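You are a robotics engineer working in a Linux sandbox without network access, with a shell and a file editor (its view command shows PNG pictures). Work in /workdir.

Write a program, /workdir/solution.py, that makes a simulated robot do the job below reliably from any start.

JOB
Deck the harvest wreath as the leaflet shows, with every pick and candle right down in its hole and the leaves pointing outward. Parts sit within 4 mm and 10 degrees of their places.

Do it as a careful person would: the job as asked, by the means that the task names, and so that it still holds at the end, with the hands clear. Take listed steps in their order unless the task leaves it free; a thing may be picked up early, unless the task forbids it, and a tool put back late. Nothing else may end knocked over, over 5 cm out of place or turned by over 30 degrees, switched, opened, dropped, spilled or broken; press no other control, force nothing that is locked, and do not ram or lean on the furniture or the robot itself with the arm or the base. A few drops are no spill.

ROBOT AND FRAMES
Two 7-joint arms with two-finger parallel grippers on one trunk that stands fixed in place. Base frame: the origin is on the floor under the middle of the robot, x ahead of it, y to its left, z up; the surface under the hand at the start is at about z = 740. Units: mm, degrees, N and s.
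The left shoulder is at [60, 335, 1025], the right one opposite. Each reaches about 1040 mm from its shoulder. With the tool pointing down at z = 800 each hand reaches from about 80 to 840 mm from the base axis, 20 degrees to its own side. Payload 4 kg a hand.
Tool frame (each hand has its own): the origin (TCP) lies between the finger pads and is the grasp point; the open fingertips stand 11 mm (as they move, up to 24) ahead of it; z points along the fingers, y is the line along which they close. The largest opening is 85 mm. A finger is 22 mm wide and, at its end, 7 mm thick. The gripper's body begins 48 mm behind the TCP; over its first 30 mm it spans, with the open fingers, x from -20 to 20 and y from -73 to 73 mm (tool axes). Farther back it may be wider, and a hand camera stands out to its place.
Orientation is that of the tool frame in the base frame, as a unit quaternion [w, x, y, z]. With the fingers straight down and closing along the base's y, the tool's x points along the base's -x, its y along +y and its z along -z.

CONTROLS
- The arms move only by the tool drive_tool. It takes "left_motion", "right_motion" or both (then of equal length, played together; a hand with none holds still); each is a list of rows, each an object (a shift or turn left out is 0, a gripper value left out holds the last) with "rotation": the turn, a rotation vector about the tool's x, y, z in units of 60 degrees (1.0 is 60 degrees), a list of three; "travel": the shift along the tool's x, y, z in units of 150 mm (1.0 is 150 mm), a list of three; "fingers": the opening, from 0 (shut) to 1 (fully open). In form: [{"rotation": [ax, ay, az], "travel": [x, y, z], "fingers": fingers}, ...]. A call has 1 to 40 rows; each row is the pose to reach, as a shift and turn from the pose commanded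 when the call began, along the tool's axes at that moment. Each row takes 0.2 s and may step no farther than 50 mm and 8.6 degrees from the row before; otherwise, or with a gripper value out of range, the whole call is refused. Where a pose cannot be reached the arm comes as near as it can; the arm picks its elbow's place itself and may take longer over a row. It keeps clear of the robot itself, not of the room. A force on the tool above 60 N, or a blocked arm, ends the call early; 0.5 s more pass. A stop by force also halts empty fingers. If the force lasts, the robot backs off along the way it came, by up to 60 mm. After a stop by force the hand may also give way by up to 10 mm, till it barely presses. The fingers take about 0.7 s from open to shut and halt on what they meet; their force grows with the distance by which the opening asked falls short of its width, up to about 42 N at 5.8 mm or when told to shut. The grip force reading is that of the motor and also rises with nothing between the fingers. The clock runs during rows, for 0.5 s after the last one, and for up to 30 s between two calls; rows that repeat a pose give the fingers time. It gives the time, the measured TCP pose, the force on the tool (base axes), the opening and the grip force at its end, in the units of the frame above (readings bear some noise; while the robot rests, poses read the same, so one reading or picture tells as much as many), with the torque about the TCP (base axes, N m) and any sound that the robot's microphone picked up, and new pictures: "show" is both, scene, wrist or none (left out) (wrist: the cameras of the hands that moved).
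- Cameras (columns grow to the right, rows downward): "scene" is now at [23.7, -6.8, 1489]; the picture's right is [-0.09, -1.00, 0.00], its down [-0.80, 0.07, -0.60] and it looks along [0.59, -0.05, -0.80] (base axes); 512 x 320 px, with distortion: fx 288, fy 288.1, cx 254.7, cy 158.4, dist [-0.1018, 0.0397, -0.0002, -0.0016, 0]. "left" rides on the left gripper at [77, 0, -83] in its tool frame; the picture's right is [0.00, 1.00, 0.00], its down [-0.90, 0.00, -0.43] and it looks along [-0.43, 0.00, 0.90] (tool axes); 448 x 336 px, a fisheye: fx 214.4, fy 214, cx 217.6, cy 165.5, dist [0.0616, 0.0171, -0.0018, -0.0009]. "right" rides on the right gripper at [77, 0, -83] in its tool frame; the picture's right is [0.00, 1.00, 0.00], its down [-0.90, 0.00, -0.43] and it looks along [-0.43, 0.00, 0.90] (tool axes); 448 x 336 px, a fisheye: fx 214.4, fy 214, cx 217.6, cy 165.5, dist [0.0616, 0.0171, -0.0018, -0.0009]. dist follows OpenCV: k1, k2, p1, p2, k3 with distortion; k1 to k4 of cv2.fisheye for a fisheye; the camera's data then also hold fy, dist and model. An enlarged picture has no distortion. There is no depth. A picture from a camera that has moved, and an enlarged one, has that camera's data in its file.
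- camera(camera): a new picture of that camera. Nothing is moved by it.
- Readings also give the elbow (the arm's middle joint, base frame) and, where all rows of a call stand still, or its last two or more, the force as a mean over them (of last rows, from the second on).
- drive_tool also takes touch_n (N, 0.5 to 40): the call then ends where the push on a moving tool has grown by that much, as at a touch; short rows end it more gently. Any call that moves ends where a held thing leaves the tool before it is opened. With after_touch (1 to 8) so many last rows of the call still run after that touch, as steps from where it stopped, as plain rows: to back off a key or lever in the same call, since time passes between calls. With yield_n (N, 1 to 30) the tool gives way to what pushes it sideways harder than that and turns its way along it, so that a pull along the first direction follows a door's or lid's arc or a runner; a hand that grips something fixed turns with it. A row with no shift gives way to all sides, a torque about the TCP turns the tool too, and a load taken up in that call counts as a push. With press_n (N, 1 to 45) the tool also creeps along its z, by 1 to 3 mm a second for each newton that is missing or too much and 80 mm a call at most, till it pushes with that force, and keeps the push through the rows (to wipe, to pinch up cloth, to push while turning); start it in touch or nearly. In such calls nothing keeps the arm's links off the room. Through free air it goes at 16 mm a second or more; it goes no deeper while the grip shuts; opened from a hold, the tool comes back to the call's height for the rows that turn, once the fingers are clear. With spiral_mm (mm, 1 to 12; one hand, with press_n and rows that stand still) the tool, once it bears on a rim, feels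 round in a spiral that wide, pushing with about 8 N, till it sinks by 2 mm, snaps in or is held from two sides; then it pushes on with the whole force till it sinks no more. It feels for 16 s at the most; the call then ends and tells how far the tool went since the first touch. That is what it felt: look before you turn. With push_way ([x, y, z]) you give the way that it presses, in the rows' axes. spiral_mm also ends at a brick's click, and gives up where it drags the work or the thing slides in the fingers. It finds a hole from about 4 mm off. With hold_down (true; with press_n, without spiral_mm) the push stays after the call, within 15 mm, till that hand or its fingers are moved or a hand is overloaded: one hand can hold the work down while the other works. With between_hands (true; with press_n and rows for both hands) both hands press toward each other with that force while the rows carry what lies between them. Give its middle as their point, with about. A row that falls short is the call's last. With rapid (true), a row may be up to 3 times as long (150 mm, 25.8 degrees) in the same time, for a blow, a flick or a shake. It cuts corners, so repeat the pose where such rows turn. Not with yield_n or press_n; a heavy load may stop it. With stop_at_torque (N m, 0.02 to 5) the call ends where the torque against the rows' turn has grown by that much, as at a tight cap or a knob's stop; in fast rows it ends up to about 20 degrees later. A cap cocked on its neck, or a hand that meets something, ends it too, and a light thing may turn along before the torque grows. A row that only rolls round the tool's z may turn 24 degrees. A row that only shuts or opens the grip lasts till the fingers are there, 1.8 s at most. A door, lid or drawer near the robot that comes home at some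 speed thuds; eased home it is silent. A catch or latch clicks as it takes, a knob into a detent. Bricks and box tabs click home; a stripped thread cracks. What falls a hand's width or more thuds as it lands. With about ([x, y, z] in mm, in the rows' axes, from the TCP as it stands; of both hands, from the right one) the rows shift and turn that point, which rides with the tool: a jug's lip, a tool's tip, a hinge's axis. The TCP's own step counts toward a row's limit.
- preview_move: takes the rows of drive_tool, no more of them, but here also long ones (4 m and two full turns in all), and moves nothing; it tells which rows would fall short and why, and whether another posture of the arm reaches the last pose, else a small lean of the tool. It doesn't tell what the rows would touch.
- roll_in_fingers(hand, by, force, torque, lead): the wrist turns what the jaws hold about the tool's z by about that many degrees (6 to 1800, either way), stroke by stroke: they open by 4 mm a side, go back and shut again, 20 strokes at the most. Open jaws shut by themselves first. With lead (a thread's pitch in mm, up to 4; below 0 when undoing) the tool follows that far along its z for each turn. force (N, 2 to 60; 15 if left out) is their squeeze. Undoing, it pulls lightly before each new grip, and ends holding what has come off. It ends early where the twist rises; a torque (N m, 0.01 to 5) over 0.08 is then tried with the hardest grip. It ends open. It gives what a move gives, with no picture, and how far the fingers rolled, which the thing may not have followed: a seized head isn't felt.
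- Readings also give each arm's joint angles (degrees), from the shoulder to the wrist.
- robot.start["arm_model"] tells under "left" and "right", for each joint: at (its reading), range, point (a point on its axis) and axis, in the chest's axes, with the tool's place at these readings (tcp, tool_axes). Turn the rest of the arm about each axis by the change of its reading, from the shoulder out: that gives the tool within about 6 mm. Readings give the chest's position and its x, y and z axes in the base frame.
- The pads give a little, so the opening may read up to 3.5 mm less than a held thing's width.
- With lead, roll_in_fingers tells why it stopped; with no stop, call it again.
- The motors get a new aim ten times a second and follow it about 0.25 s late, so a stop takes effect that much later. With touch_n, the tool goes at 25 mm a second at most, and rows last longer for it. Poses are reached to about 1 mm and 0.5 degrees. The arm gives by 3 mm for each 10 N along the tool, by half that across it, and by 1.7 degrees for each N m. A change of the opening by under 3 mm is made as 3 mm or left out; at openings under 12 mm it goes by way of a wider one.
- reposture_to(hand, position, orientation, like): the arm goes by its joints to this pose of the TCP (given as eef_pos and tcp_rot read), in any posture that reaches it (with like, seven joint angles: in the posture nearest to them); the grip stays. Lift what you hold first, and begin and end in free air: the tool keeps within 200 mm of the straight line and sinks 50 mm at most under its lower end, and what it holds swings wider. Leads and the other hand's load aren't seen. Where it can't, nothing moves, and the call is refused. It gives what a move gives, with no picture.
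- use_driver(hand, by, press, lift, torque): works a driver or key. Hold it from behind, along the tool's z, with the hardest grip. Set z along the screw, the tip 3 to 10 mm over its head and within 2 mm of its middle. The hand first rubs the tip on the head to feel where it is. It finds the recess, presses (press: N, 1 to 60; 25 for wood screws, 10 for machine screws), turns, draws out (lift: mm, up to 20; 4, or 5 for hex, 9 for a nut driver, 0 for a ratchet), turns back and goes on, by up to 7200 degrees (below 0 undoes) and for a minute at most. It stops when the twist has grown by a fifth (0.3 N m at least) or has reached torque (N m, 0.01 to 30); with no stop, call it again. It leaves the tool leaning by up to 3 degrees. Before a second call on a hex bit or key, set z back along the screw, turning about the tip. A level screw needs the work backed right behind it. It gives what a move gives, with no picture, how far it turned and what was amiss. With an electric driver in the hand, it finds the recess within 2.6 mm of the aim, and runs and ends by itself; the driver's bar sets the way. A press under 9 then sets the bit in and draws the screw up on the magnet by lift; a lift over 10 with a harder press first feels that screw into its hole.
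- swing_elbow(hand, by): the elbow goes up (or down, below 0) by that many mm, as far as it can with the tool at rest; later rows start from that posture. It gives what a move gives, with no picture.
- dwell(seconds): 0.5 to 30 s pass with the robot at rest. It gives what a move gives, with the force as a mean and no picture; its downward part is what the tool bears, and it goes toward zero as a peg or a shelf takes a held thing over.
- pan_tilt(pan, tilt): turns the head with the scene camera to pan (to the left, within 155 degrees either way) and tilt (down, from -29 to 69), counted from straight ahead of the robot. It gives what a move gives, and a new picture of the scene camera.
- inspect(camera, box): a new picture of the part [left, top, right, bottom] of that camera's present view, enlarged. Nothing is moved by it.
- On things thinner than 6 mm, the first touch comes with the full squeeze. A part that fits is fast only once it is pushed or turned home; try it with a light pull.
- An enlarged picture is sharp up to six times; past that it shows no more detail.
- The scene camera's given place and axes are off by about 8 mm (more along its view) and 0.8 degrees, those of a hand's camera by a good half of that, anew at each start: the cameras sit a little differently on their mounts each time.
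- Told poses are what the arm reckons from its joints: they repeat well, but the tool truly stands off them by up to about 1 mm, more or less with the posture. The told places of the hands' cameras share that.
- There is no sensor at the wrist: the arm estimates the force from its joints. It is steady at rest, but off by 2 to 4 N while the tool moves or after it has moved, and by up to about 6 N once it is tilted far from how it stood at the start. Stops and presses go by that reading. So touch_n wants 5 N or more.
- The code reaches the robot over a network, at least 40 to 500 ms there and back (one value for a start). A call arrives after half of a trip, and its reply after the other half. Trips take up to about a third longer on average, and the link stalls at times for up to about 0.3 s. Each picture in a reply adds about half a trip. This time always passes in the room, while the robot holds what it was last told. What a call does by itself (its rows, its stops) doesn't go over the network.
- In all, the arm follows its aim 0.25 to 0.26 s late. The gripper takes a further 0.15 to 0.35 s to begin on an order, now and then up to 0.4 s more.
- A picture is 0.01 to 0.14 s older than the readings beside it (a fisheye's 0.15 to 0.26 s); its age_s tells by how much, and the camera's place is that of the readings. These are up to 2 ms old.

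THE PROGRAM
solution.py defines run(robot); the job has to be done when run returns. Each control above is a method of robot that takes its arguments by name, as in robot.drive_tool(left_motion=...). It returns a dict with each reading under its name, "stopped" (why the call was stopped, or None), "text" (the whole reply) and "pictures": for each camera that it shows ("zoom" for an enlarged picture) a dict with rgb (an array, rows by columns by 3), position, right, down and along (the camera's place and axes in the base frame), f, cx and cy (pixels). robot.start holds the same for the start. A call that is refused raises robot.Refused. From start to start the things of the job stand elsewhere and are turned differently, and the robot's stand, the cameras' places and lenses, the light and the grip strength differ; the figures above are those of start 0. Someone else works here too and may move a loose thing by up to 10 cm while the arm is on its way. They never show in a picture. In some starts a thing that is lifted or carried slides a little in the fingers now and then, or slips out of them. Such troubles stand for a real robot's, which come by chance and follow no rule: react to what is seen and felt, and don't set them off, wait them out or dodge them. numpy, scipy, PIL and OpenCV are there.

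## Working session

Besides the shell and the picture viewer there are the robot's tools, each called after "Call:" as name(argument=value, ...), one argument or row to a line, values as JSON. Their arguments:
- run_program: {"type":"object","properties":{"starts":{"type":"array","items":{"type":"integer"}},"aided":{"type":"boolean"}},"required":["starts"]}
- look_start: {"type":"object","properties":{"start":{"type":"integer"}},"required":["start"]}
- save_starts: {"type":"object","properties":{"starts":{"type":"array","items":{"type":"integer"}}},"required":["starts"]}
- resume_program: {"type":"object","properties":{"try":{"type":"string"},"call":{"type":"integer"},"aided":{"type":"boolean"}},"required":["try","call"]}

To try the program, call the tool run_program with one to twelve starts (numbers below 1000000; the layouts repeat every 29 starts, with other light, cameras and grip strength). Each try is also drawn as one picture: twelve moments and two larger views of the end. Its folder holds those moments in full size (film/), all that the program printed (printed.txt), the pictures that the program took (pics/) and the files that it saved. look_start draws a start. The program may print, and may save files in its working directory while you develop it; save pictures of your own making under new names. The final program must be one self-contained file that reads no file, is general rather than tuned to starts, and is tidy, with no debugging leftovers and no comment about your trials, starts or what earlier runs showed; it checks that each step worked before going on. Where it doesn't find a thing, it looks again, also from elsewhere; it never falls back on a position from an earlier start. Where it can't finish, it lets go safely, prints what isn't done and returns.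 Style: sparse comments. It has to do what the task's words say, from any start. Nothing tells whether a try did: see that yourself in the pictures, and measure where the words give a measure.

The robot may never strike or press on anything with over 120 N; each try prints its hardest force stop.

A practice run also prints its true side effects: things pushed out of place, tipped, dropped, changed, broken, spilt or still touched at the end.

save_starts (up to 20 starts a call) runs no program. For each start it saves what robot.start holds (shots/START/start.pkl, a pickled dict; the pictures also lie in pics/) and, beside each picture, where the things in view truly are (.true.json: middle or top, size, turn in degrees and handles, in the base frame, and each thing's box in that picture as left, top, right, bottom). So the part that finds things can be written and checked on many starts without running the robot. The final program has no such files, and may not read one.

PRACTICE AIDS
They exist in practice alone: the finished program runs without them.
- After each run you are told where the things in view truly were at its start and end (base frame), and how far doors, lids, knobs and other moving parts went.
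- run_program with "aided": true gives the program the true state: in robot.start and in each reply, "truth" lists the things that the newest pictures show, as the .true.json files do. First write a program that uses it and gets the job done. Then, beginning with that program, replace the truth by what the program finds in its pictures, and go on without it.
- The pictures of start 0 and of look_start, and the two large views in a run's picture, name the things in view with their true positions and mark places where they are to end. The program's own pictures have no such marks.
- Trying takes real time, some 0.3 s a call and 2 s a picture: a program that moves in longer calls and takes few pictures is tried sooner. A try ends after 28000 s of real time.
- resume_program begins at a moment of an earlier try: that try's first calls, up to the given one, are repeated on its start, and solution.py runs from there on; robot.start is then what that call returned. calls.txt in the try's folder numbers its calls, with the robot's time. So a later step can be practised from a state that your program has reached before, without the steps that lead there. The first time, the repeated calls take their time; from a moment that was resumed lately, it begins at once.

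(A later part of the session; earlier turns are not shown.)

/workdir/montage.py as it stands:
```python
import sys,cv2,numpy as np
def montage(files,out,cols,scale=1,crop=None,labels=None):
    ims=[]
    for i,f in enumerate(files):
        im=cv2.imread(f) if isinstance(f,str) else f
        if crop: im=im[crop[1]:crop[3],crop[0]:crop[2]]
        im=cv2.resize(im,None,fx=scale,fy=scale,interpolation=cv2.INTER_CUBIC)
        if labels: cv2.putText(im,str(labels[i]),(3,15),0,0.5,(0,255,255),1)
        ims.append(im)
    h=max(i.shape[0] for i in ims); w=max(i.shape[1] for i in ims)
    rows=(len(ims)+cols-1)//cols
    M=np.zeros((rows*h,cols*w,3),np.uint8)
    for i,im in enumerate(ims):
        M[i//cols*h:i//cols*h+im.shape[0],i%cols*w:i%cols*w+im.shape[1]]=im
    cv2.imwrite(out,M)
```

View /workdir/runs/045_start2007/film.png

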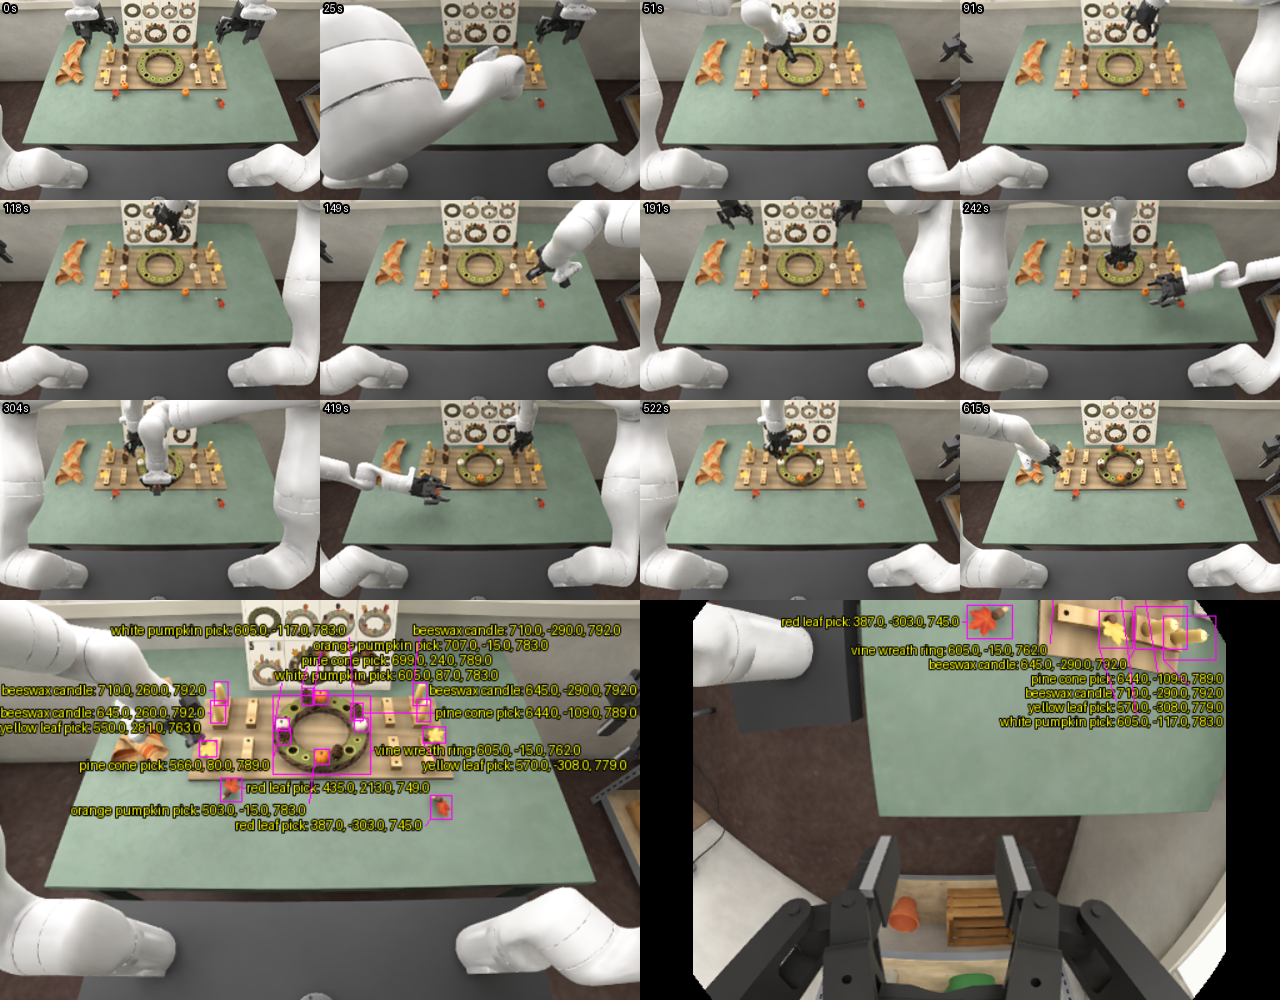

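View /workdir/v/r.png

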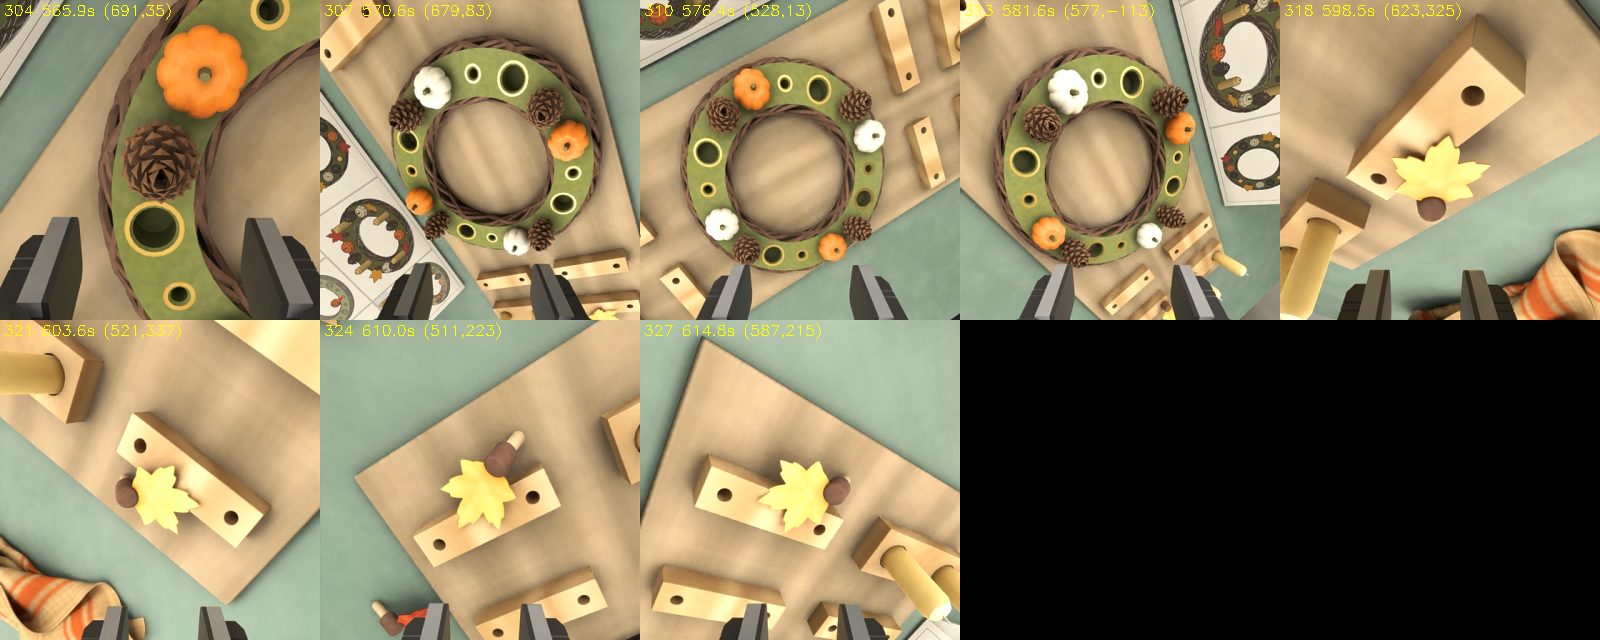

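```bash
cd /workdir && sed -n 1,470p src/s1_geom.py
```

```text
"""Decks the harvest wreath: pumpkins, pine cones, leaves, then candles."""
import itertools
from functools import lru_cache

import cv2
import numpy as np
from scipy.ndimage import gaussian_filter, maximum_filter
from scipy.optimize import least_squares
from scipy.spatial import ConvexHull
from scipy.spatial.transform import Rotation

# ---------------------------------------------------------------- geometry

UP = np.array([0.0, 0.0, 1.0])
norm = np.linalg.norm


def unit(v):
    v = np.asarray(v, float)
    return v / np.maximum(norm(v, axis=-1, keepdims=True), 1e-9)


def turn(degrees):
    rotations = Rotation.from_rotvec(np.reshape(degrees, (-1, 3)), degrees=True)
    return rotations.as_matrix().reshape(np.shape(degrees) + (3,))


def frame(R=np.eye(3), p=(0, 0, 0)):
    R, p = np.asarray(R, float), np.asarray(p, float)
    T = np.zeros(np.broadcast_shapes(R.shape[:-2], p.shape[:-1]) + (4, 4))
    T[..., :3, :3], T[..., :3, 3], T[..., 3, 3] = R, p, 1
    return T


def from_axes(axes, p):
    return frame(Rotation.from_matrix(np.array(axes, float).T).as_matrix(), p)


def spin(axis, degrees):
    return frame(turn(np.multiply.outer(degrees, np.eye(3)[axis])))


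def shift(p):
    return frame(p=p)


def inv(T):
    R = np.swapaxes(T[..., :3, :3], -1, -2)
    return frame(R, -(R @ T[..., :3, 3:])[..., 0])


def carry(T, X):
    """Points X (n, 3) or one point, moved by one pose or by many."""
    X = np.asarray(X)
    if X.ndim == 1:
        return T[..., :3, :3] @ X + T[..., :3, 3]
    return X @ np.swapaxes(T[..., :3, :3], -1, -2) + T[..., None, :3, 3]


def angle(a, b):
    return np.degrees(np.arccos(np.clip((unit(a) * unit(b)).sum(-1), -1, 1)))


def rotation_between(A, B):
    trace = (A[..., :3, :3] * B[..., :3, :3]).sum((-1, -2))
    return np.degrees(np.arccos(np.clip((trace - 1) / 2, -1, 1)))


def wrap(degrees, period=360):
    return (degrees + period / 2) % period - period / 2


def heading(T):
    return np.degrees(np.arctan2(T[1, 0], T[0, 0]))


def level(x, y, z, yaw):
    return frame(turn(yaw * UP), (x, y, z))


def pointing(z):
    """Poses whose z is the given direction."""
    z = unit(z)
    x = unit(np.cross(np.where(np.abs(z[..., 1:2]) < 0.9, (0, 1, 0), (1, 0, 0)), z))
    return frame(np.stack([x, np.cross(z, x), z], -1))


def swung(pose, pivot, direction):
    """The pose turned about a pivot, by the shortest way, till its z has that direction."""
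    rotation = turn(unit(np.cross(pose[:3, 2], direction)) * angle(pose[:3, 2], direction))
    return frame(rotation, pivot) @ shift(-pivot) @ pose


def circle(n):
    a = np.arange(n) * 2 * np.pi / n
    return np.c_[np.cos(a), np.sin(a), np.zeros(n)]


def directions(n):
    i = np.arange(n)
    z = 1 - (2 * i + 1) / n
    r = np.sqrt(1 - z * z)
    return np.c_[r * np.cos(2.39996 * i), r * np.sin(2.39996 * i), z]


def lattice(*axes):
    return np.stack(np.meshgrid(*axes, indexing='ij'), -1).astype(float)


def box_distance(X, lo, hi):
    x, y, z = (np.maximum(lo[i] - X[..., i], X[..., i] - hi[i]) for i in range(3))
    outside = np.sqrt(np.maximum(x, 0) ** 2 + np.maximum(y, 0) ** 2 + np.maximum(z, 0) ** 2)
    return outside + np.minimum(np.maximum(np.maximum(x, y), z), 0)


def box_corners(lo, hi):
    return lattice(*zip(lo, hi)).reshape(-1, 3)


def box_surface(lo, hi, step):
    X = lattice(*[np.linspace(a, b, int(np.ceil((b - a) / step)) + 1) for a, b in zip(lo, hi)]).reshape(-1, 3)
    return X[box_distance(X, lo, hi) > -1e-6]


class Outline:
    """Signed distance to a plane polygon."""

    def __init__(self, polygon):
        self.origin = polygon.min(0) - 45
        size = ((np.ptp(polygon, axis=0) + 90) * 4).astype(int)
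        inside = np.zeros(size[::-1], np.uint8)
        cv2.fillPoly(inside, [np.round((polygon - self.origin) * 4).astype(np.int32)], 1)
        outward, inward = (cv2.distanceTransform(mask, cv2.DIST_L2, 0) for mask in (1 - inside, inside))
        self.table = (outward - inward) / 4

    def __call__(self, a, b):
        i = np.clip(((b - self.origin[1]) * 4 + 0.5).astype(int), 0, self.table.shape[0] - 1)
        j = np.clip(((a - self.origin[0]) * 4 + 0.5).astype(int), 0, self.table.shape[1] - 1)
        return self.table[i, j]


def mirrored(half):
    half = np.array(half, float)
    return np.r_[half, half[::-1] * (-1, 1)]


class Lathe:
    """A round piece about the part's z, given as (radius, height) pairs."""
    convex = True

    def __init__(self, colour, profile, rough=0.3):
        self.colour, self.profile, self.rough = colour, np.array(profile, float), rough
        self.outline = Outline(mirrored(profile))
        self.vertices = np.concatenate([circle(20) * r + UP * z for r, z in profile])
        r, z = self.profile.T
        heights = np.linspace(z[0], z[-1], int(np.ptp(z) / 4) + 2)
        self.surface = np.concatenate([circle(12) * np.interp(h, z, r) + UP * h for h in heights])
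        self.middle = UP * np.average(heights, weights=np.interp(heights, z, r))

    def distance(self, X):
        return self.outline(np.hypot(X[..., 0], X[..., 1]), X[..., 2])

    def nearness(self, eye):
        return self.middle[2] * np.sign(eye[2] - 30)


class Blade:
    """The leaf itself: a dished sheet that rises along the part's x."""
    convex, rough = False, 0.5
    HALF = [(3, -0.5), (6.5, -3), (10, -2), (13.3, 0.5), (17, 1.8), (20, 3.3), (18, 7.3), (14.7, 11), (18.5, 14.7),
            (20.3, 18.5), (22.4, 26.3), (14.7, 27.2), (7.7, 24.3), (7.3, 29.5), (5.6, 34.3), (0.2, 42)]
    ROOT = shift((7, 0, 32)) @ spin(1, -35.0)

    def __init__(self, colour):
        self.colour = colour
        edge = mirrored(self.HALF)
        self.outline = Outline(edge)
        self.vertices = self.on_sheet(edge)
        inner = lattice(np.arange(-20, 21, 4), np.arange(0, 41, 4)).reshape(-1, 2)
        inner = self.on_sheet(inner[self.outline(*inner.T) < -1])
        self.surface = np.r_[self.vertices, inner]
        self.middle = inner.mean(0)

    @staticmethod
    def dish(across, along):
        return 0.0034 * np.minimum((along - 19) ** 2, 600) + 0.0058 * np.minimum(across ** 2, 520) - 1.6

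    def on_sheet(self, P):
        return carry(self.ROOT, np.c_[P[:, 1], P[:, 0], self.dish(*P.T)])

    def distance(self, X):
        along, across, off = np.moveaxis(carry(inv(self.ROOT), X), -1, 0)
        return np.hypot(np.maximum(self.outline(across, along), 0), off - self.dish(across, along)) - 1

    def nearness(self, eye):
        return 99 * np.sign(eye[0] - 7)


class Shape:
    """A kind of part. Its origin is the tip that goes into the hole; the first piece is the showy one.

    It is gripped within a span of heights, where it has that width. Rests are the tilts at which it can be laid down.
    """

    def __init__(self, name, pieces, span, width, rests, depth=18, blob=8):
        self.name, self.pieces, self.depth, self.blob = name, pieces, depth, blob
        self.span, self.width, self.rests = span, width, rests
        self.round = pieces[0].convex
        self.surface = np.concatenate([p.surface for p in pieces])
        self.middle, self.anchor = pieces[0].middle, np.mean(span) * UP
        self.radius = norm(self.surface - self.middle, axis=1).max()

    def turned_by(self, A, B):
        return angle(A[..., :3, 2], B[..., :3, 2]) if self.round else rotation_between(A, B)

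    def moved_by(self, A, B):
        return norm(carry(A, self.anchor) - carry(B, self.anchor), axis=-1)

    def distance(self, X):
        return np.min([piece.distance(X) for piece in self.pieces], 0)


PIN = Lathe('pin', [(3, 0), (4, 2), (4, 18)])
STEM = Lathe('stem', [(2.9, 44), (2.2, 52)])
SLEEVE = Lathe('sleeve', [(7.5, 18), (7.5, 33.7), (6, 34.7)])
PUMPKIN = [(7, 18), (12.5, 19.9), (15.5, 22), (17.5, 26.5), (17.9, 32), (17.4, 37), (15.8, 41.5), (10, 45)]
CONE = [(10, 18), (14.4, 27), (16, 37), (14.8, 47), (10.5, 57), (5, 66), (1, 69)]
CANDLE = [(10.5, 0), (10.5, 78), (9, 84), (2, 87)]
SHAPES = {
    'orange': Shape('orange pumpkin', (Lathe('orange', PUMPKIN, 0.6), PIN, STEM), (29, 34), 36.7, (60, 75)),
    'white': Shape('white pumpkin', (Lathe('white', PUMPKIN, 0.6), PIN, STEM), (29, 34), 36.7, (60, 75)),
    'cone': Shape('pine cone', (Lathe('cone', CONE, 1.0), PIN), (33, 43), 33.7, (72,)),
    'red': Shape('red leaf', (Blade('red'), SLEEVE, PIN), (20, 34), 15.0, (55, 70, 85, 100, 112), blob=6),
    'yellow': Shape('yellow leaf', (Blade('yellow'), SLEEVE, PIN), (20, 34), 15.0, (55, 70, 85, 100, 112), blob=6),
    'candle': Shape('candle', (Lathe('wax', CANDLE),), (40, 78), 20.7, (0, 90), depth=21, blob=7),
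}

# The leaflet's view from above, clockwise from the far hole, and its steps.
PATTERN = ['orange', 'red', 'candle', 'cone', 'white', 'yellow', 'candle', 'cone'] * 2
STEPS = [('white', 'orange'), ('cone',), ('yellow', 'red'), ('candle',)]

# The ring's frame is the middle of its top face; each hole's x points outward.
RING_TOP, RING_HEIGHT = 775.0, 26.0
HOLES = spin(2, -22.5 * np.arange(16)) @ shift((102, 0, 0))
RIMS = np.array([14.7 if kind == 'candle' else 8.4 for kind in PATTERN])

# The board's frame is the middle of its top face.
BOARD_SIZE, BOARD_THICK, RACK_HEIGHT = np.array([140.0, 340.0]), 9.0, 20.0
RACK_HOLES = np.array([[(a, side * y, RACK_HEIGHT), (b, side * y, RACK_HEIGHT)] for side in (-1, 1)
                       for a, b, y in ((-105, -35, 190), (-105, -35, 275), (35, 105, 190), (40, 105, 275))], float)
RACKS = [(a - (edge, edge, RACK_HEIGHT), b + (edge, edge, 0))
         for (a, b), edge in zip(RACK_HOLES, (13.3, 13.3, 13.3, 20.5) * 2)]
LEAFLET_FOOT, LEAFLET_LEAN, LEAFLET_SIZE = 170.0, 30.0, (210.0, 300.0)


def tip_reach(opening):
    """How far the fingertips stand ahead of the TCP."""
    return 11 + 57.15 * (np.sqrt(1 - ((opening / 2 - 5.4) / 57.15) ** 2) - 0.76)


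def hand_boxes(narrow, wide):
    """The gripper as (lo, hi, sampling step), over all openings from narrow to wide."""
    a, b, front, back = narrow / 2, wide / 2, tip_reach(narrow), tip_reach(wide)
    finger = [((-11, a, back - 39), (11, b + 7, front), 3.5),
              ((-8, a + 7, back - 45), (8, b + 13.5, front - 6.5), 4.5),
              ((-18, a + 1, back - 58), (18, b + 15, front - 39), 7),
              ((-14, a + 15, back - 60), (14, b + 32, front - 44), 8),
              ((-19, 0, -52), (19, min(b + 40, 72), back - 58), 10)]
    other = [((lo[0], -hi[1], lo[2]), (hi[0], -lo[1], hi[2]), step) for lo, hi, step in finger]
    body = [((-20, -71, -95), (20, 71, -48), 14),
            ((-36, -40, -150), (36, 40, -72), 18),
            ((36, -16, -125), (96, 16, -70), 14),
            ((-62, -18, -128), (-36, 18, -82), 16),
            ((36, -46, -185), (82, 46, -140), 22)]
    return finger + other + body


@lru_cache(maxsize=None)
def hand_points(narrow, wide):
    """Points all over the gripper and its wrist, each with a radius."""
    boxes = hand_boxes(narrow, wide)
    clouds = [box_surface(*box) for box in boxes] + [np.outer(np.arange(-160, -330, -30), UP)]
    radii = [max(0, box[2] - 5) * 0.35 for box in boxes] + [52]
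    return np.concatenate(clouds).astype(np.float32), np.repeat(radii, [len(c) for c in clouds]).astype(np.float32)


def hand_corners(width):
    corners = np.concatenate([box_corners(lo, hi) for lo, hi, _ in hand_boxes(width, width + 4)])
    return corners[ConvexHull(corners).vertices].astype(np.float32)


def hand_distance(X, narrow, wide):
    wrist = np.hypot(np.hypot(X[..., 0], X[..., 1]), X[..., 2] - np.clip(X[..., 2], -320, -160)) - 50
    return np.min([box_distance(X, lo, hi) for lo, hi, _ in hand_boxes(narrow, wide)] + [wrist], 0)


class Part:
    def __init__(self, kind, pose, quality=0.0, evidence=0.0):
        self.kind, self.shape, self.pose = kind, SHAPES[kind], pose
        self.quality, self.evidence = quality, evidence
        self.hole = None

    @property
    def middle(self):
        return carry(self.pose, self.shape.middle)

    @property
    def tilt(self):
        return angle(self.pose[:3, 2], UP)


class World:
    """What stands on the table, as distances."""
    FAR = 30.0

    def __init__(self, ring):
        self.ring = ring
        self.board = shift(-RING_HEIGHT * UP) @ level(*ring[:3, 3], 0)
        # Till the leaflet has been seen, the whole strip behind the board is kept clear.
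        self.leaflet = self.board @ shift((LEAFLET_FOOT - 10, 0, -BOARD_THICK))
        self.leaflet_width = LEAFLET_SIZE[0] + 70
        self.parts = []

    @property
    def table(self):
        return self.board[2, 3] - BOARD_THICK

    def seat(self, hole):
        return self.ring @ HOLES[hole] @ shift(-SHAPES[PATTERN[hole]].depth * UP)

    def empty_holes(self, kinds=SHAPES):
        filled = [part.hole for part in self.parts]
        return [hole for hole, kind in enumerate(PATTERN) if kind in kinds and hole not in filled]

    def loose(self, kinds=SHAPES):
        return [part for part in self.parts if part.kind in kinds and part.hole is None]

    def seating(self, part, hole=None):
        """How far the part stands beside the hole's middle, how far above its seat, and by how much it is turned."""
        hole = part.hole if hole is None else hole
        x, y, z = carry(inv(part.pose), self.mouths()[hole])
        astray = 0 if part.shape.round else heading(inv(self.seat(hole)) @ part.pose)
        return np.array([np.hypot(x, y), part.shape.depth - z, abs(astray)])

    def sits_right(self, part):
        return (self.seating(part) < (4.5, 2.8, 6.0)).all()

    def note_seats(self):
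        """Gives their holes to those parts that stand in one of their kind."""
        for part in self.loose():
            for hole in self.empty_holes([part.kind]):
                aside, high, _ = self.seating(part, hole)
                if aside < 4.5 and -5 < high < part.shape.depth - 2 and part.tilt < 18:
                    part.hole = hole

    def move_ring(self, ring):
        for part in self.parts:
            if part.hole is not None:
                part.pose = ring @ inv(self.ring) @ part.pose
        self.ring = ring

    def mouths(self):
        """The middles of all holes in the ring and the racks."""
        return np.r_[(self.ring @ HOLES)[:, :3, 3], carry(self.board, RACK_HOLES.reshape(-1, 3))]

    def sunk(self, pose):
        """How deep a part at this pose stands in a hole."""
        mouths = self.mouths()
        x, y, z = carry(inv(pose), mouths[norm(mouths - pose[:3, 3], axis=1).argmin()])
        return z if np.hypot(x, y) < 5 and 2 < z < 27 and pose[2, 2] > 0.9 else 0.0

    def seats_near(self, shape, middle):
        """Upright poses in those holes that put the part's middle near this place."""
        poses = []
        for mouth in self.mouths():
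            pose = level(*mouth - shape.depth * UP, np.degrees(np.arctan2(*(middle - mouth)[1::-1])))
            if norm((carry(pose, shape.middle) - middle) * (1, 1, 0.3)) < 12:
                poses.append(pose)
        return poses

    def leaflet_distance(self, X):
        L = carry(inv(self.leaflet @ spin(1, LEAFLET_LEAN)).astype(X.dtype), X)
        return box_distance(L, (0, -self.leaflet_width, -99), (150, self.leaflet_width, LEAFLET_SIZE[1]))

    def fixed_distance(self, X):
        B = carry(inv(self.board).astype(X.dtype), X)
        d = np.minimum(X[:, 2] - self.table, self.leaflet_distance(X))
        low = np.flatnonzero(B[:, 2] < RING_HEIGHT + 20 + self.FAR)
        if len(low):
            B, R = B[low], X[low] - self.ring[:3, 3]
            section = np.c_[np.hypot(R[:, 0], R[:, 1]), np.zeros(len(R)), R[:, 2]]
            near = np.minimum(box_distance(section, (81, -99, -22), (123, 99, -4)) - 4.5,
                              box_distance(B, (*-BOARD_SIZE, -99), (*BOARD_SIZE, 0)))
            lo, hi = B.min(0) - self.FAR, B.max(0) + self.FAR
            for box in RACKS:
                if (box[0] < hi).all() and (box[1] > lo).all():
                    near = np.minimum(near, box_distance(B, *box))
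            d[low] = np.minimum(d[low], near)
        return d

    def parts_distance(self, X, skip=None):
        d = np.full(len(X), self.FAR * 3)
        low = np.flatnonzero(X[:, 2] < self.table + 105 + self.FAR * 3)
        L = X[low]
        for part in self.parts:
            if part is not skip:
                off = L - part.middle.astype(X.dtype)
                rough = np.sqrt(np.einsum('ij,ij->i', off, off)) - part.shape.radius
                near = np.flatnonzero(rough < 15)
                rough[near] = part.shape.distance(carry(inv(part.pose), L[near]))
                d[low] = np.minimum(d[low], rough)
        return d

    def distance(self, X, skip=None):
        flat = X.reshape(-1, 3)
        return np.minimum(self.fixed_distance(flat), self.parts_distance(flat, skip)).reshape(X.shape[:-1])

    def hand_clearance(self, tools, narrow, wide, skip=None):
        points, radii = hand_points(round(narrow), round(wide))
        return (self.distance(carry(tools.astype(np.float32), points), skip) - radii).min(-1)
```

```bash
cd /workdir && cat tp.py | head -50; cat ld.py; ls shots | head -40 | tr '\n' ' '; cat ed.py
```

```text
from ld import *
import lib,sys,time
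from multiprocessing import Pool
np.set_printoptions(precision=1,suppress=True,linewidth=200)
class Rb: pass
R=pickle.load(open('fits.pkl','rb'))
def one(s):
    rb=Rb(); rb.start=pickle.load(open(f'shots/{s%29}/start.pkl','rb')); rd=dict(rb.start)
    arms=[Arm(rb,rd,x) for x in ('left','right')]
    V,w=pickle.load(open(f'/tmp/views{s}.pkl','rb'))
    for a in arms: a.world=w
    for s_,_,_,p in R:
        if s_==s and p.quality>0.57 and not any(norm(q.middle-carry(p.pose,SHAPES[p.kind].middle))<15 for q in w.parts):
            w.parts.append(Part(p.kind,p.pose))
    out=[f'== {s} ring {w.ring[:2,3]} n {len(w.parts)}']
    for kinds in STEPS:
        for p in [p for p in w.parts if p.kind in kinds]:
          for rep in range(3):
            t=time.process_time(); tg=seats; r=plan_pick(arms,p,seats(w,p),25)
            if r is None: tg=rests; r=plan_pick(arms,p,rests(w,p),60)
            if r is None: out.append(f'{p.kind} {p.middle} t{p.tilt:.0f} NO PLAN {time.process_time()-t:.1f}s'); break
            arm,tool=r; tool=p.pose@tool; c0=clearance_at(w,tool[None],p)[0]; o0=opening_at(w,tool,p)-p.shape.width
            arm.held=Part(p.kind,inv(tool)@p.pose); w.parts.remove(p)
            pose=plan_place(arm,tg(w,arm.held),60)
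            if pose is None: out.append(f"NO PLACE {p.kind} {p.middle} {tg.__name__}"); arm.held=None; break
            t2=pose@inv(arm.held.pose)
            g=carry(arm.held.pose,UP*np.mean(p.shape.span))
            hole=int(norm(w.mouths()[:16]-pose[:3,3],axis=1).argmin()) if tg is seats else None
            out.append(f'{p.kind:6s} t{p.tilt:3.0f} {arm.side[0]} tilt {angle(tool[:3,2],-UP):2.0f} clr {c0:4.1f} play {o0/2:.0f} | tw {angle(arm.held.pose[:3,0]*1,(0,1,0))-90:+3.0f} x {g[0]:+.0f} d {tip_reach(p.shape.width)-g[2]:2.0f} | {hole} tilt {angle(t2[:3,2],-UP):2.0f} clr {clearance_at(w,t2[None],p)[0]:4.1f} {time.process_time()-t:.1f}s')
            arm.held=None; p.pose=pose; p.hole=hole; w.parts.append(p)
            if hole is not None: break
    return '\n'.join(out)
if __name__=='__main__':
    with Pool(2) as P:
        for o in P.imap(one,list(map(int,sys.argv[1:])) or sorted(DATA)): print(o)
import json,cv2,numpy as np,glob,pickle
from lib import *
from montage import montage
def pic(f):
    j=json.load(open(f.replace('.png','.json'))); j['rgb']=cv2.imread(f)[...,::-1].copy(); return j
def view_of(f):
    p=pic(f); return View.of(p,camera_pose(p))
def unpack(d):
    v=View.of(dict(rgb=d['rgb'],f=d['f'],cx=d['centre'][0],cy=d['centre'][1]),d['pose'].copy())
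    v.open=np.unpackbits(d['open'])[:v.open.size].reshape(v.open.shape); return v
def bgr(a): return np.ascontiguousarray(np.clip(a,0,255).astype(np.uint8)[...,::-1])
DATA={int(d.split('start')[1]):d for d in glob.glob('runs/009_*')+glob.glob('runs/010_*')}
def load(s):
    D=pickle.load(open(DATA[s]+'/log.pkl','rb'))
    for l in D['log']:
        l['v']=unpack(l['view'])
        if l['tag']=='cal' and l['side']!='scene':
            i=['left','right'].index(l['side']); l['v'].pose=D['off'][i]@l['v'].pose@D['err'][i]
    return D
def truth(s):
    return json.load(open(f'shots/{s%29}/pics/000_scene.true.json'))['things']
def rect(v,T,x0,x1,y0,y1,res=0.5,grid=10):
    xs=np.arange(x1,x0,-res); ys=np.arange(y1,y0,-res)
    X=carry(T,lattice(xs,ys,[0]).reshape(-1,3)).reshape(len(xs),len(ys),3)
    im=bgr(v.sample(X)); 
    if grid:
        o=im.copy()
        for x in range(int(np.ceil(x0/grid))*grid,int(x1)+1,grid):
            r=int(round((x1-x)/res)); cv2.line(o,(0,r),(im.shape[1],r),(255,0,0) if x%50 else (0,0,255),1)
        for y in range(int(np.ceil(y0/grid))*grid,int(y1)+1,grid):
            c=int(round((y1-y)/res)); cv2.line(o,(c,0),(c,im.shape[0]),(255,0,0) if y%50 else (0,0,255),1)
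        im=cv2.addWeighted(im,0.75,o,0.25,0)
        for x in range(int(np.ceil(x0/50))*50,int(x1)+1,50): cv2.putText(im,str(x),(2,int((x1-x)/res)-2),0,0.45,(0,255,255),1)
        for y in range(int(np.ceil(y0/50))*50,int(y1)+1,50): cv2.putText(im,str(y),(int((y1-y)/res)+2,12),0,0.45,(0,255,255),1)
    return im
def board_truth(s):
    c=np.array([t['centre'] for t in truth(s) if 'candle' in t['name']])
    P=json.load(open(f'shots/{s%29}/pics/000_scene.true.json'))
    c=c[np.argsort(c[:,1])]; d=c[2:].mean(0)-c[:2].mean(0); yaw=np.degrees(np.arctan2(-d[0],d[1]))
    return level(*c.mean(0)[:2],749,yaw)@shift((-72.5,0,0))
KIND={'beeswax candle':'candle','red leaf pick':'red','yellow leaf pick':'yellow','orange pumpkin pick':'orange','white pumpkin pick':'white','pine cone pick':'cone'}
CEN={'candle':(0,0,43.5),'red':(17.5,0,28.5),'yellow':(17.5,0,28.5),'orange':(0,0,26.2),'white':(0,0,26.2),'cone':(0,0,32.5)}
def true_pose(t):
    k=KIND[t['name']]
    if t['tilt']<=1: R=spin(2,t['yaw']+90.)
    elif k in('red','yellow') and t['tilt']==55 and t['centre'][2]==745: R=spin(2,t['yaw']+90.)@spin(1,55.)
    else: return None
    return shift(t['centre'])@R@shift(-np.array(CEN[k],float))
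COL=dict(orange=(0,128,255),white=(255,0,255),cone=(255,255,0),red=(255,0,0),yellow=(255,0,0),candle=(0,160,0))
def draw(im,v,part,sunk=None,col=None,scale=1):
    s=Sight.__new__(Sight); s.view=v; s.shape=part.shape
    for i,X,uv in s.outlines(part.pose,getattr(part,'sunk',0) if sunk is None else sunk):
        cv2.polylines(im,[np.round(((uv+0.5)*scale-0.5)*8).astype(np.int32)],True,col or COL[part.kind],1,cv2.LINE_AA,3)
def match(part,s):
    c=carry(part.pose,np.array(CEN[part.kind],float))
    ts=[t for t in truth(s)[1:] if KIND[t['name']]==part.kind]
    t=min(ts,key=lambda t:norm(c-t['centre'])); d=c-t['centre']
    yaw=np.degrees(np.arctan2(-part.pose[1,1],-part.pose[0,1]))
    return t,d,part.tilt-t['tilt'],(0 if part.shape.round else wrap(yaw-t['yaw']))
0 1 10 100 101 102 103 104 105 106 107 108 109 11 110 111 112 113 114 115 116 117 118 119 12 120 121 122 123 124 125 126 127 128 129 13 130 131 132 133 def sub(f,a,b):
    f=f if '.' in f else [p for p in __import__('glob').glob('src/*.py') if f in p][0]
    s=open(f).read(); assert s.count(a)==1,(f,a,s.count(a)); open(f,'w').write(s.replace(a,b))
```

```bash
cd /workdir && cat src/s3_parts.py
```

```text
# ---------------------------------------------------------------- parts in pictures

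# Each material from its shadow to its highlight, and how far it strays in redness and blueness.
SHADES = {
    'orange': ([(105, 52, 13), (200, 105, 31), (235, 156, 76), (255, 195, 115)], (0.07, 0.12)),
    'white': ([(110, 96, 72), (199, 183, 154), (230, 227, 212), (255, 255, 250)], (0.03, 0.045)),
    'stem': ([(45, 38, 18), (108, 95, 55), (160, 148, 98)], (0.1, 0.16)),
    'cone': ([(25, 14, 6), (59, 40, 26), (115, 83, 58), (170, 126, 92)], (0.055, 0.065)),
    'red': ([(110, 38, 25), (199, 71, 47), (226, 98, 62), (250, 135, 105)], (0.12, 0.11)),
    'yellow': ([(120, 88, 22), (226, 174, 58), (250, 212, 85), (255, 248, 135)], (0.06, 0.13)),
    'sleeve': ([(45, 31, 21), (89, 64, 47), (141, 102, 79), (175, 130, 100)], (0.035, 0.035)),
    'wax': ([(95, 70, 33), (163, 128, 67), (213, 176, 100), (250, 228, 145), (255, 254, 205), (255, 255, 232)],
            (0.04, 0.06)),
    'pin': ([(80, 63, 42), (201, 170, 124), (250, 220, 165), (255, 245, 200)], (0.035, 0.04)),
    'rack': ([(80, 58, 32), (125, 93, 56), (229, 191, 131), (255, 228, 166), (255, 248, 190)], (0.035, 0.05)),
    'table': ([(30, 35, 28), TABLE, (190, 210, 190)], (0.03, 0.03)),
    'moss': ([(30, 32, 17), MOSS, (175, 180, 105)], (0.03, 0.05)),
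}
TONE_FIRST, TONE_STEP, TONE_BINS = np.array([-0.4, -1.9, 2.2]), np.array([0.025, 0.035, 0.1]), (76, 64, 38)
SURE = 2.5


def tone_bins(rgb):
    index = np.round((tones(rgb) - TONE_FIRST) / TONE_STEP).astype(int)
    return np.ravel_multi_index(np.moveaxis(index, -1, 0), TONE_BINS, mode='clip')


def density(bins, spread):
    counts = np.bincount(bins.ravel(), minlength=np.prod(TONE_BINS)).reshape(TONE_BINS).astype(np.float32)
    return gaussian_filter(counts / max(bins.size, 1), spread / TONE_STEP, mode='constant').ravel()


@lru_cache(maxsize=None)
def material(colour):
    shades, spread = SHADES[colour]
    run = np.concatenate([np.geomspace(a, b, 40) for a, b in zip(shades, shades[1:])])
    return density(tone_bins(run), np.array([*spread, 0.12]))


def odds_maps(view, colours, context):
    """For each material, the log odds that a pixel shows it rather than what the context shows."""
    bins = tone_bins(view.rgb)
    usual = density(bins[(view.open > 0) & context], np.array([0.025, 0.035, 0.1])) + 1e-5
    maps = {}
    for colour in colours:
        others = 0.02 * sum(material(other) for other in SHADES if other != colour)
        odds = np.clip(np.log((material(colour) + 5e-7) / (usual + others)), -SURE, SURE)
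        maps[colour] = odds[bins] * view.open
    return maps


class Sight:
    """A close-up of one part, ready for comparing it with the part's shape."""

    def __init__(self, view, shape, middle, grain, slack=0.3):
        self.view = view.close_up(middle, shape.radius + 22, grain)
        self.shape, self.grain, self.slack = shape, grain, slack
        apart = norm(lattice(*[np.arange(len(self.view.rgb))] * 2) - self.view.centre, axis=-1) * grain
        maps = odds_maps(self.view, [p.colour for p in shape.pieces], apart > shape.radius + 3)
        self.odds = [maps[p.colour] for p in shape.pieces]
        self.stack = np.array([np.zeros_like(self.odds[0])] + self.odds)

    def outlines(self, pose, sunk):
        """The pieces' outlines from the farthest to the nearest; what is sunk in a hole is left out."""
        eye = (self.view.eye - pose[:3, 3]) @ pose[:3, :3]
        for i, piece in sorted(enumerate(self.shape.pieces), key=lambda item: item[1].nearness(eye)):
            if piece.vertices[-1, 2] > sunk + 4:
                X = carry(pose, np.maximum(piece.vertices, (-99, -99, sunk)))
                uv = self.view.project(X)
                order = cv2.convexHull(uv.astype(np.float32), returnPoints=False)[:, 0] if piece.convex else slice(None)
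                yield i, X[order], uv[order]

    def paint(self, outlines):
        labels = np.zeros(self.view.open.shape, np.uint8)
        for i, _, uv in outlines:
            cv2.fillPoly(labels, [(uv * 8).astype(np.int32)], i + 1, shift=3)
        return labels.ravel()

    def evidence(self, pose, sunk):
        """The odds summed over the part's picture, per square mm."""
        labels = self.paint(self.outlines(pose, sunk))
        inside = np.flatnonzero(labels)
        return self.stack.reshape(len(self.stack), -1)[labels[inside], inside].sum() * self.grain ** 2

    def edges(self, pose, sunk, reach):
        """Points of the outline with their normals, and how far (mm) and how surely the true edge lies from them."""
        outlines = list(self.outlines(pose, sunk))
        labels, found = self.paint(outlines).reshape(self.view.open.shape), []
        layer = np.zeros(5, np.float32)
        layer[[i + 1 for i, _, _ in outlines]] = np.arange(len(outlines)) + 1
        layers, s = layer[labels], np.linspace(-reach, reach, 25)
        for rank, (i, X, uv) in enumerate(outlines, 1):
            X, step = np.r_[X, X[:1]], np.roll(uv, -1, 0) - uv
            run = np.r_[0, np.cumsum(norm(step, axis=1))] * self.grain
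            at = np.arange(0.6, run[-1], 1.5)
            side = np.searchsorted(run, at) - 1
            P = X[side] + (X[side + 1] - X[side]) * ((at - run[side]) / np.diff(run)[side])[:, None]
            normals = unit(step[side, ::-1] * (1, -1)) * np.sign(cv2.contourArea(uv.astype(np.float32), True))
            lines = self.view.project(P)[:, None] + normals[:, None] * np.r_[s, -0.9, 1.2][:, None] / self.grain
            within, beyond = lookup(layers, lines[:, -2:]).T
            keep = (within == rank) & (beyond <= rank - 1) & (lookup(self.view.open, lines[:, -2:]).min(1) > 0)
            if sunk and self.shape.pieces[i].colour == 'wax':
                # A hole's rim has nearly the colour of the wax.
                collar = carry(pose, sunk * UP)
                off_rim = norm(self.view.on_plane(lines[:, 12], collar[2]) - collar, axis=1) > 16
                keep &= off_rim | (P[:, 2] > collar[2] + 50)
            lines = lines[keep, :-2]
            if not len(lines):
                continue
            odds, seen = lookup(self.odds[i], lines), lookup(self.view.open, lines)
            slope = norm(np.gradient(lookup(self.view.rgb, lines), axis=1), axis=2) * seen
            score = (np.cumsum(odds, 1) - odds / 2) * 0.3 + 3 * slope / (slope.max(1, keepdims=True) + 6 * reach / 4)
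            weights = np.exp(score - score.max(1, keepdims=True))
            weights /= weights.sum(1, keepdims=True)
            offset = weights @ s
            scatter = np.sqrt(np.maximum(weights @ s ** 2 - offset ** 2, 0))
            doubt = np.hypot(scatter + 9 * np.maximum(np.abs(offset) - 0.8 * reach, 0), self.shape.pieces[i].rough)
            found.append((P[keep], normals[keep], offset, doubt))
        return [np.concatenate(column) for column in zip(*found)] if found else None


def refine(sights, pose, sunk=0.0, reaches=(7, 5, 4, 3, 2.5, 2, 2), trust=None):
    """The pose at which the part's outlines lie on the edges in all sights, and the share that does in each.

    With trust (three mm, three degrees) the first pose counts as a measurement that is so good.
    """
    shape = sights[0].shape
    shares, drift = np.zeros(len(sights)), np.zeros(6 + 2 * len(sights))
    spread = np.r_[(5, 5, 5, 8.6, 8.6, 8.6) if trust is None else trust] * np.repeat((1, np.pi / 180), 3)
    prior = np.diag(1 / np.r_[spread, np.repeat([sight.slack for sight in sights], 2)] ** 2)
    for reach in reaches:
        middle, found = carry(pose, shape.middle if trust is None else shape.anchor), []
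        for k, sight in enumerate(sights):
            edges = sight.edges(pose, sunk, reach)
            if edges is not None:
                X, normals, offset, sigma = edges
                view = sight.view
                x = carry(inv(view.pose), X)
                push = np.c_[normals, -(normals * x[:, :2]).sum(1) / x[:, 2]] @ view.pose[:3, :3].T
                push *= view.f * sight.grain / x[:, 2:]
                row = np.zeros((len(X), 6 + 2 * len(sights)))
                row[:, :6], row[:, 6 + 2 * k:8 + 2 * k] = np.c_[push, np.cross(X - middle, push)], normals
                found.append((row, offset, sigma))
                shares[k] = np.mean((np.abs(offset) < 0.7 + sigma) & (sigma < 1.3))
        if not found:
            break
        J, miss, sigma = map(np.concatenate, zip(*found))
        step = np.zeros(J.shape[1])
        for k in range(4):
            weights = 0.1 / sigma ** 2 / (1 + ((miss - J @ step) / (sigma + reach / (2 + 3 * k))) ** 2) ** 2
            step = np.linalg.solve(J.T @ (J * weights[:, None]) + prior, J.T @ (weights * miss) - prior @ drift)
        if trust is not None:
            drift[:6] += step[:6]
        pose = frame(turn(np.degrees(step[3:6])), middle + step[:3]) @ shift(-middle) @ pose
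    return pose, shares


@lru_cache(maxsize=None)
def orientations(is_round):
    if is_round:
        return pointing(directions(260))
    return (pointing(directions(110))[:, None] @ spin(2, np.arange(0, 360, 20.0))).reshape(-1, 4, 4)


def spot_parts(views, kinds, world):
    """For each kind, the places where several views show its colour, the likeliest first."""
    grid = lattice(np.arange(-480, 300, 5), np.arange(-640, 640, 5), np.arange(-6, 76, 5))
    X = carry(world.board, grid).astype(np.float32)
    seen, votes = np.zeros(X.shape[:3], np.float32), np.zeros((len(kinds),) + X.shape[:3], np.float32)
    for view in views:
        shown = view.shows(X)
        if not shown.any():
            continue
        uv, scale = view.project(X[shown]), view.f / np.median(view.depth(X[shown]))
        maps = odds_maps(view, [SHAPES[kind].pieces[0].colour for kind in kinds], True)
        seen += shown
        for kind, odds, vote in zip(kinds, maps.values(), votes):
            blobs = cv2.GaussianBlur((odds > 0.3).astype(np.float32), (0, 0), SHAPES[kind].blob * scale)
            vote[shown] += np.log(lookup(blobs, uv) + 0.03)
    for kind, vote in zip(kinds, votes):
        score = np.exp(vote / np.maximum(seen, 1)) * (seen > 1)
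        peaks = (score > 0.25) & (score == maximum_filter(score, 5))
        spots = X[peaks][np.argsort(-score[peaks])].astype(float)
        bulk = -SHAPES[kind].distance(SHAPES[kind].middle[None])[0]
        yield kind, spots[(world.fixed_distance(spots) > bulk - 7) & (world.leaflet_distance(spots) > 6)]


def best_views(views, middle, radius):
    """Up to four views that show this ball whole, sharply and from different sides."""
    shown = {view: view.shows(middle + radius * directions(30)).mean() for view in views}
    left, chosen = [view for view in views if shown[view] > 0.55], []
    while left and len(chosen) < 4:
        def worth(view):
            apart = min([angle(view.eye - middle, other.eye - middle) for other in chosen] + [35])
            return shown[view] ** 4 * (apart + 8) * np.sqrt(view.f / view.depth(middle))
        chosen.append(max(left, key=worth))
        left.remove(chosen[-1])
    return [view for i, view in enumerate(chosen) if i < 2 or shown[view] > 0.8]


def centred(sights, middle):
    """The point that lies in the middle of the part's colour in all sights."""
    for _ in range(4):
        A, b = 0.01 * np.eye(3), 0.01 * middle
        for sight in sights:
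            uv = np.argwhere(sight.odds[0] > 0.3)[:, ::-1]
            weights = np.exp(-(norm(uv - sight.view.project(middle), axis=1) * sight.grain / 24) ** 4)
            if weights.sum() > 20:
                ray = sight.view.rays(weights @ uv / weights.sum())
                across = np.eye(3) - np.outer(ray, ray)
                A, b = A + across, b + across @ sight.view.eye
        middle = np.linalg.solve(A, b)
    return middle


def wick_contrast(sight, pose):
    """How clearly a bright thread stands out from the top of a candle at this pose."""
    thread = carry(pose, np.outer(np.arange(89.5, 94), UP))
    across = np.outer(np.arange(-4, 4.1, 0.5), unit(np.cross(pose[:3, 2], thread[0] - sight.view.eye)))
    blue = sight.view.sample(thread + across[:, None])[..., 2]
    return np.median(np.minimum(blue[4:-4] - blue[:-8], blue[4:-4] - blue[8:]), axis=1).max()


def right_way_round(sights, pose):
    """The pose; for a candle, turned end for end if the wick shows at what was taken for its foot."""
    if sights[0].shape is not SHAPES['candle']:
        return pose
    reversed_pose = pose @ shift(85 * UP) @ spin(0, 180.0)
    lead = np.mean([wick_contrast(sight, reversed_pose) - wick_contrast(sight, pose) for sight in sights])
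    return refine(sights, reversed_pose)[0] if lead > 10 else pose


def fit_part(views, kind, middle, world, guesses=()):
    """The part of this kind that best explains the views near that place, or None."""
    shape = SHAPES[kind]
    views = best_views(views, middle, 0.8 * shape.radius)
    if len(views) < 2:
        return None
    coarse = [Sight(view, shape, middle, 1.3) for view in views]
    if not shape.round:
        middle = centred(coarse, middle)
    poses = shift(middle) @ orientations(shape.round) @ shift(-shape.middle)
    gaps = world.fixed_distance(carry(poses, shape.surface[::9]).reshape(-1, 3))
    poses = poses[gaps.reshape(len(poses), -1).min(1) > -11]
    scores = np.array([sum(sight.evidence(pose, 0) for sight in coarse) for pose in poses])
    starts = list(guesses) + world.seats_near(shape, middle)
    for _ in range(4 if shape.round else 7):
        if len(poses) and scores.max() > 0:
            starts.append(poses[scores.argmax()])
            other = shape.turned_by(poses, starts[-1]) > 35
            poses, scores = poses[other], scores[other]
    fine = [Sight(view, shape, middle, 0.5) for view in views]
    poses = [refine(fine, pose, world.sunk(pose))[0] for pose in starts]
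    fits = [judged(fine, kind, right_way_round(fine, pose), world) for pose in poses]
    return max(fits, key=lambda part: part.evidence, default=None)


def judged(sights, kind, pose, world):
    """The part at this pose, with how well the pictures and the things around it bear that out."""
    sunk, surface = world.sunk(pose), SHAPES[kind].surface
    pose, shares = refine(sights, pose, sunk, (2,))
    gap = world.fixed_distance(carry(pose, surface[surface[:, 2] > (sunk + 3 if sunk else -1)])).min()
    astray = max(-gap - 2.5, 0) + (0 if sunk else max(gap - 4, 0))
    colours = np.mean([sight.evidence(pose, sunk) for sight in sights]) / SURE
    evidence = colours + 400 * shares.mean() - 25 * astray - 8 * astray ** 2
    return Part(kind, pose, shares.mean(), evidence)
```

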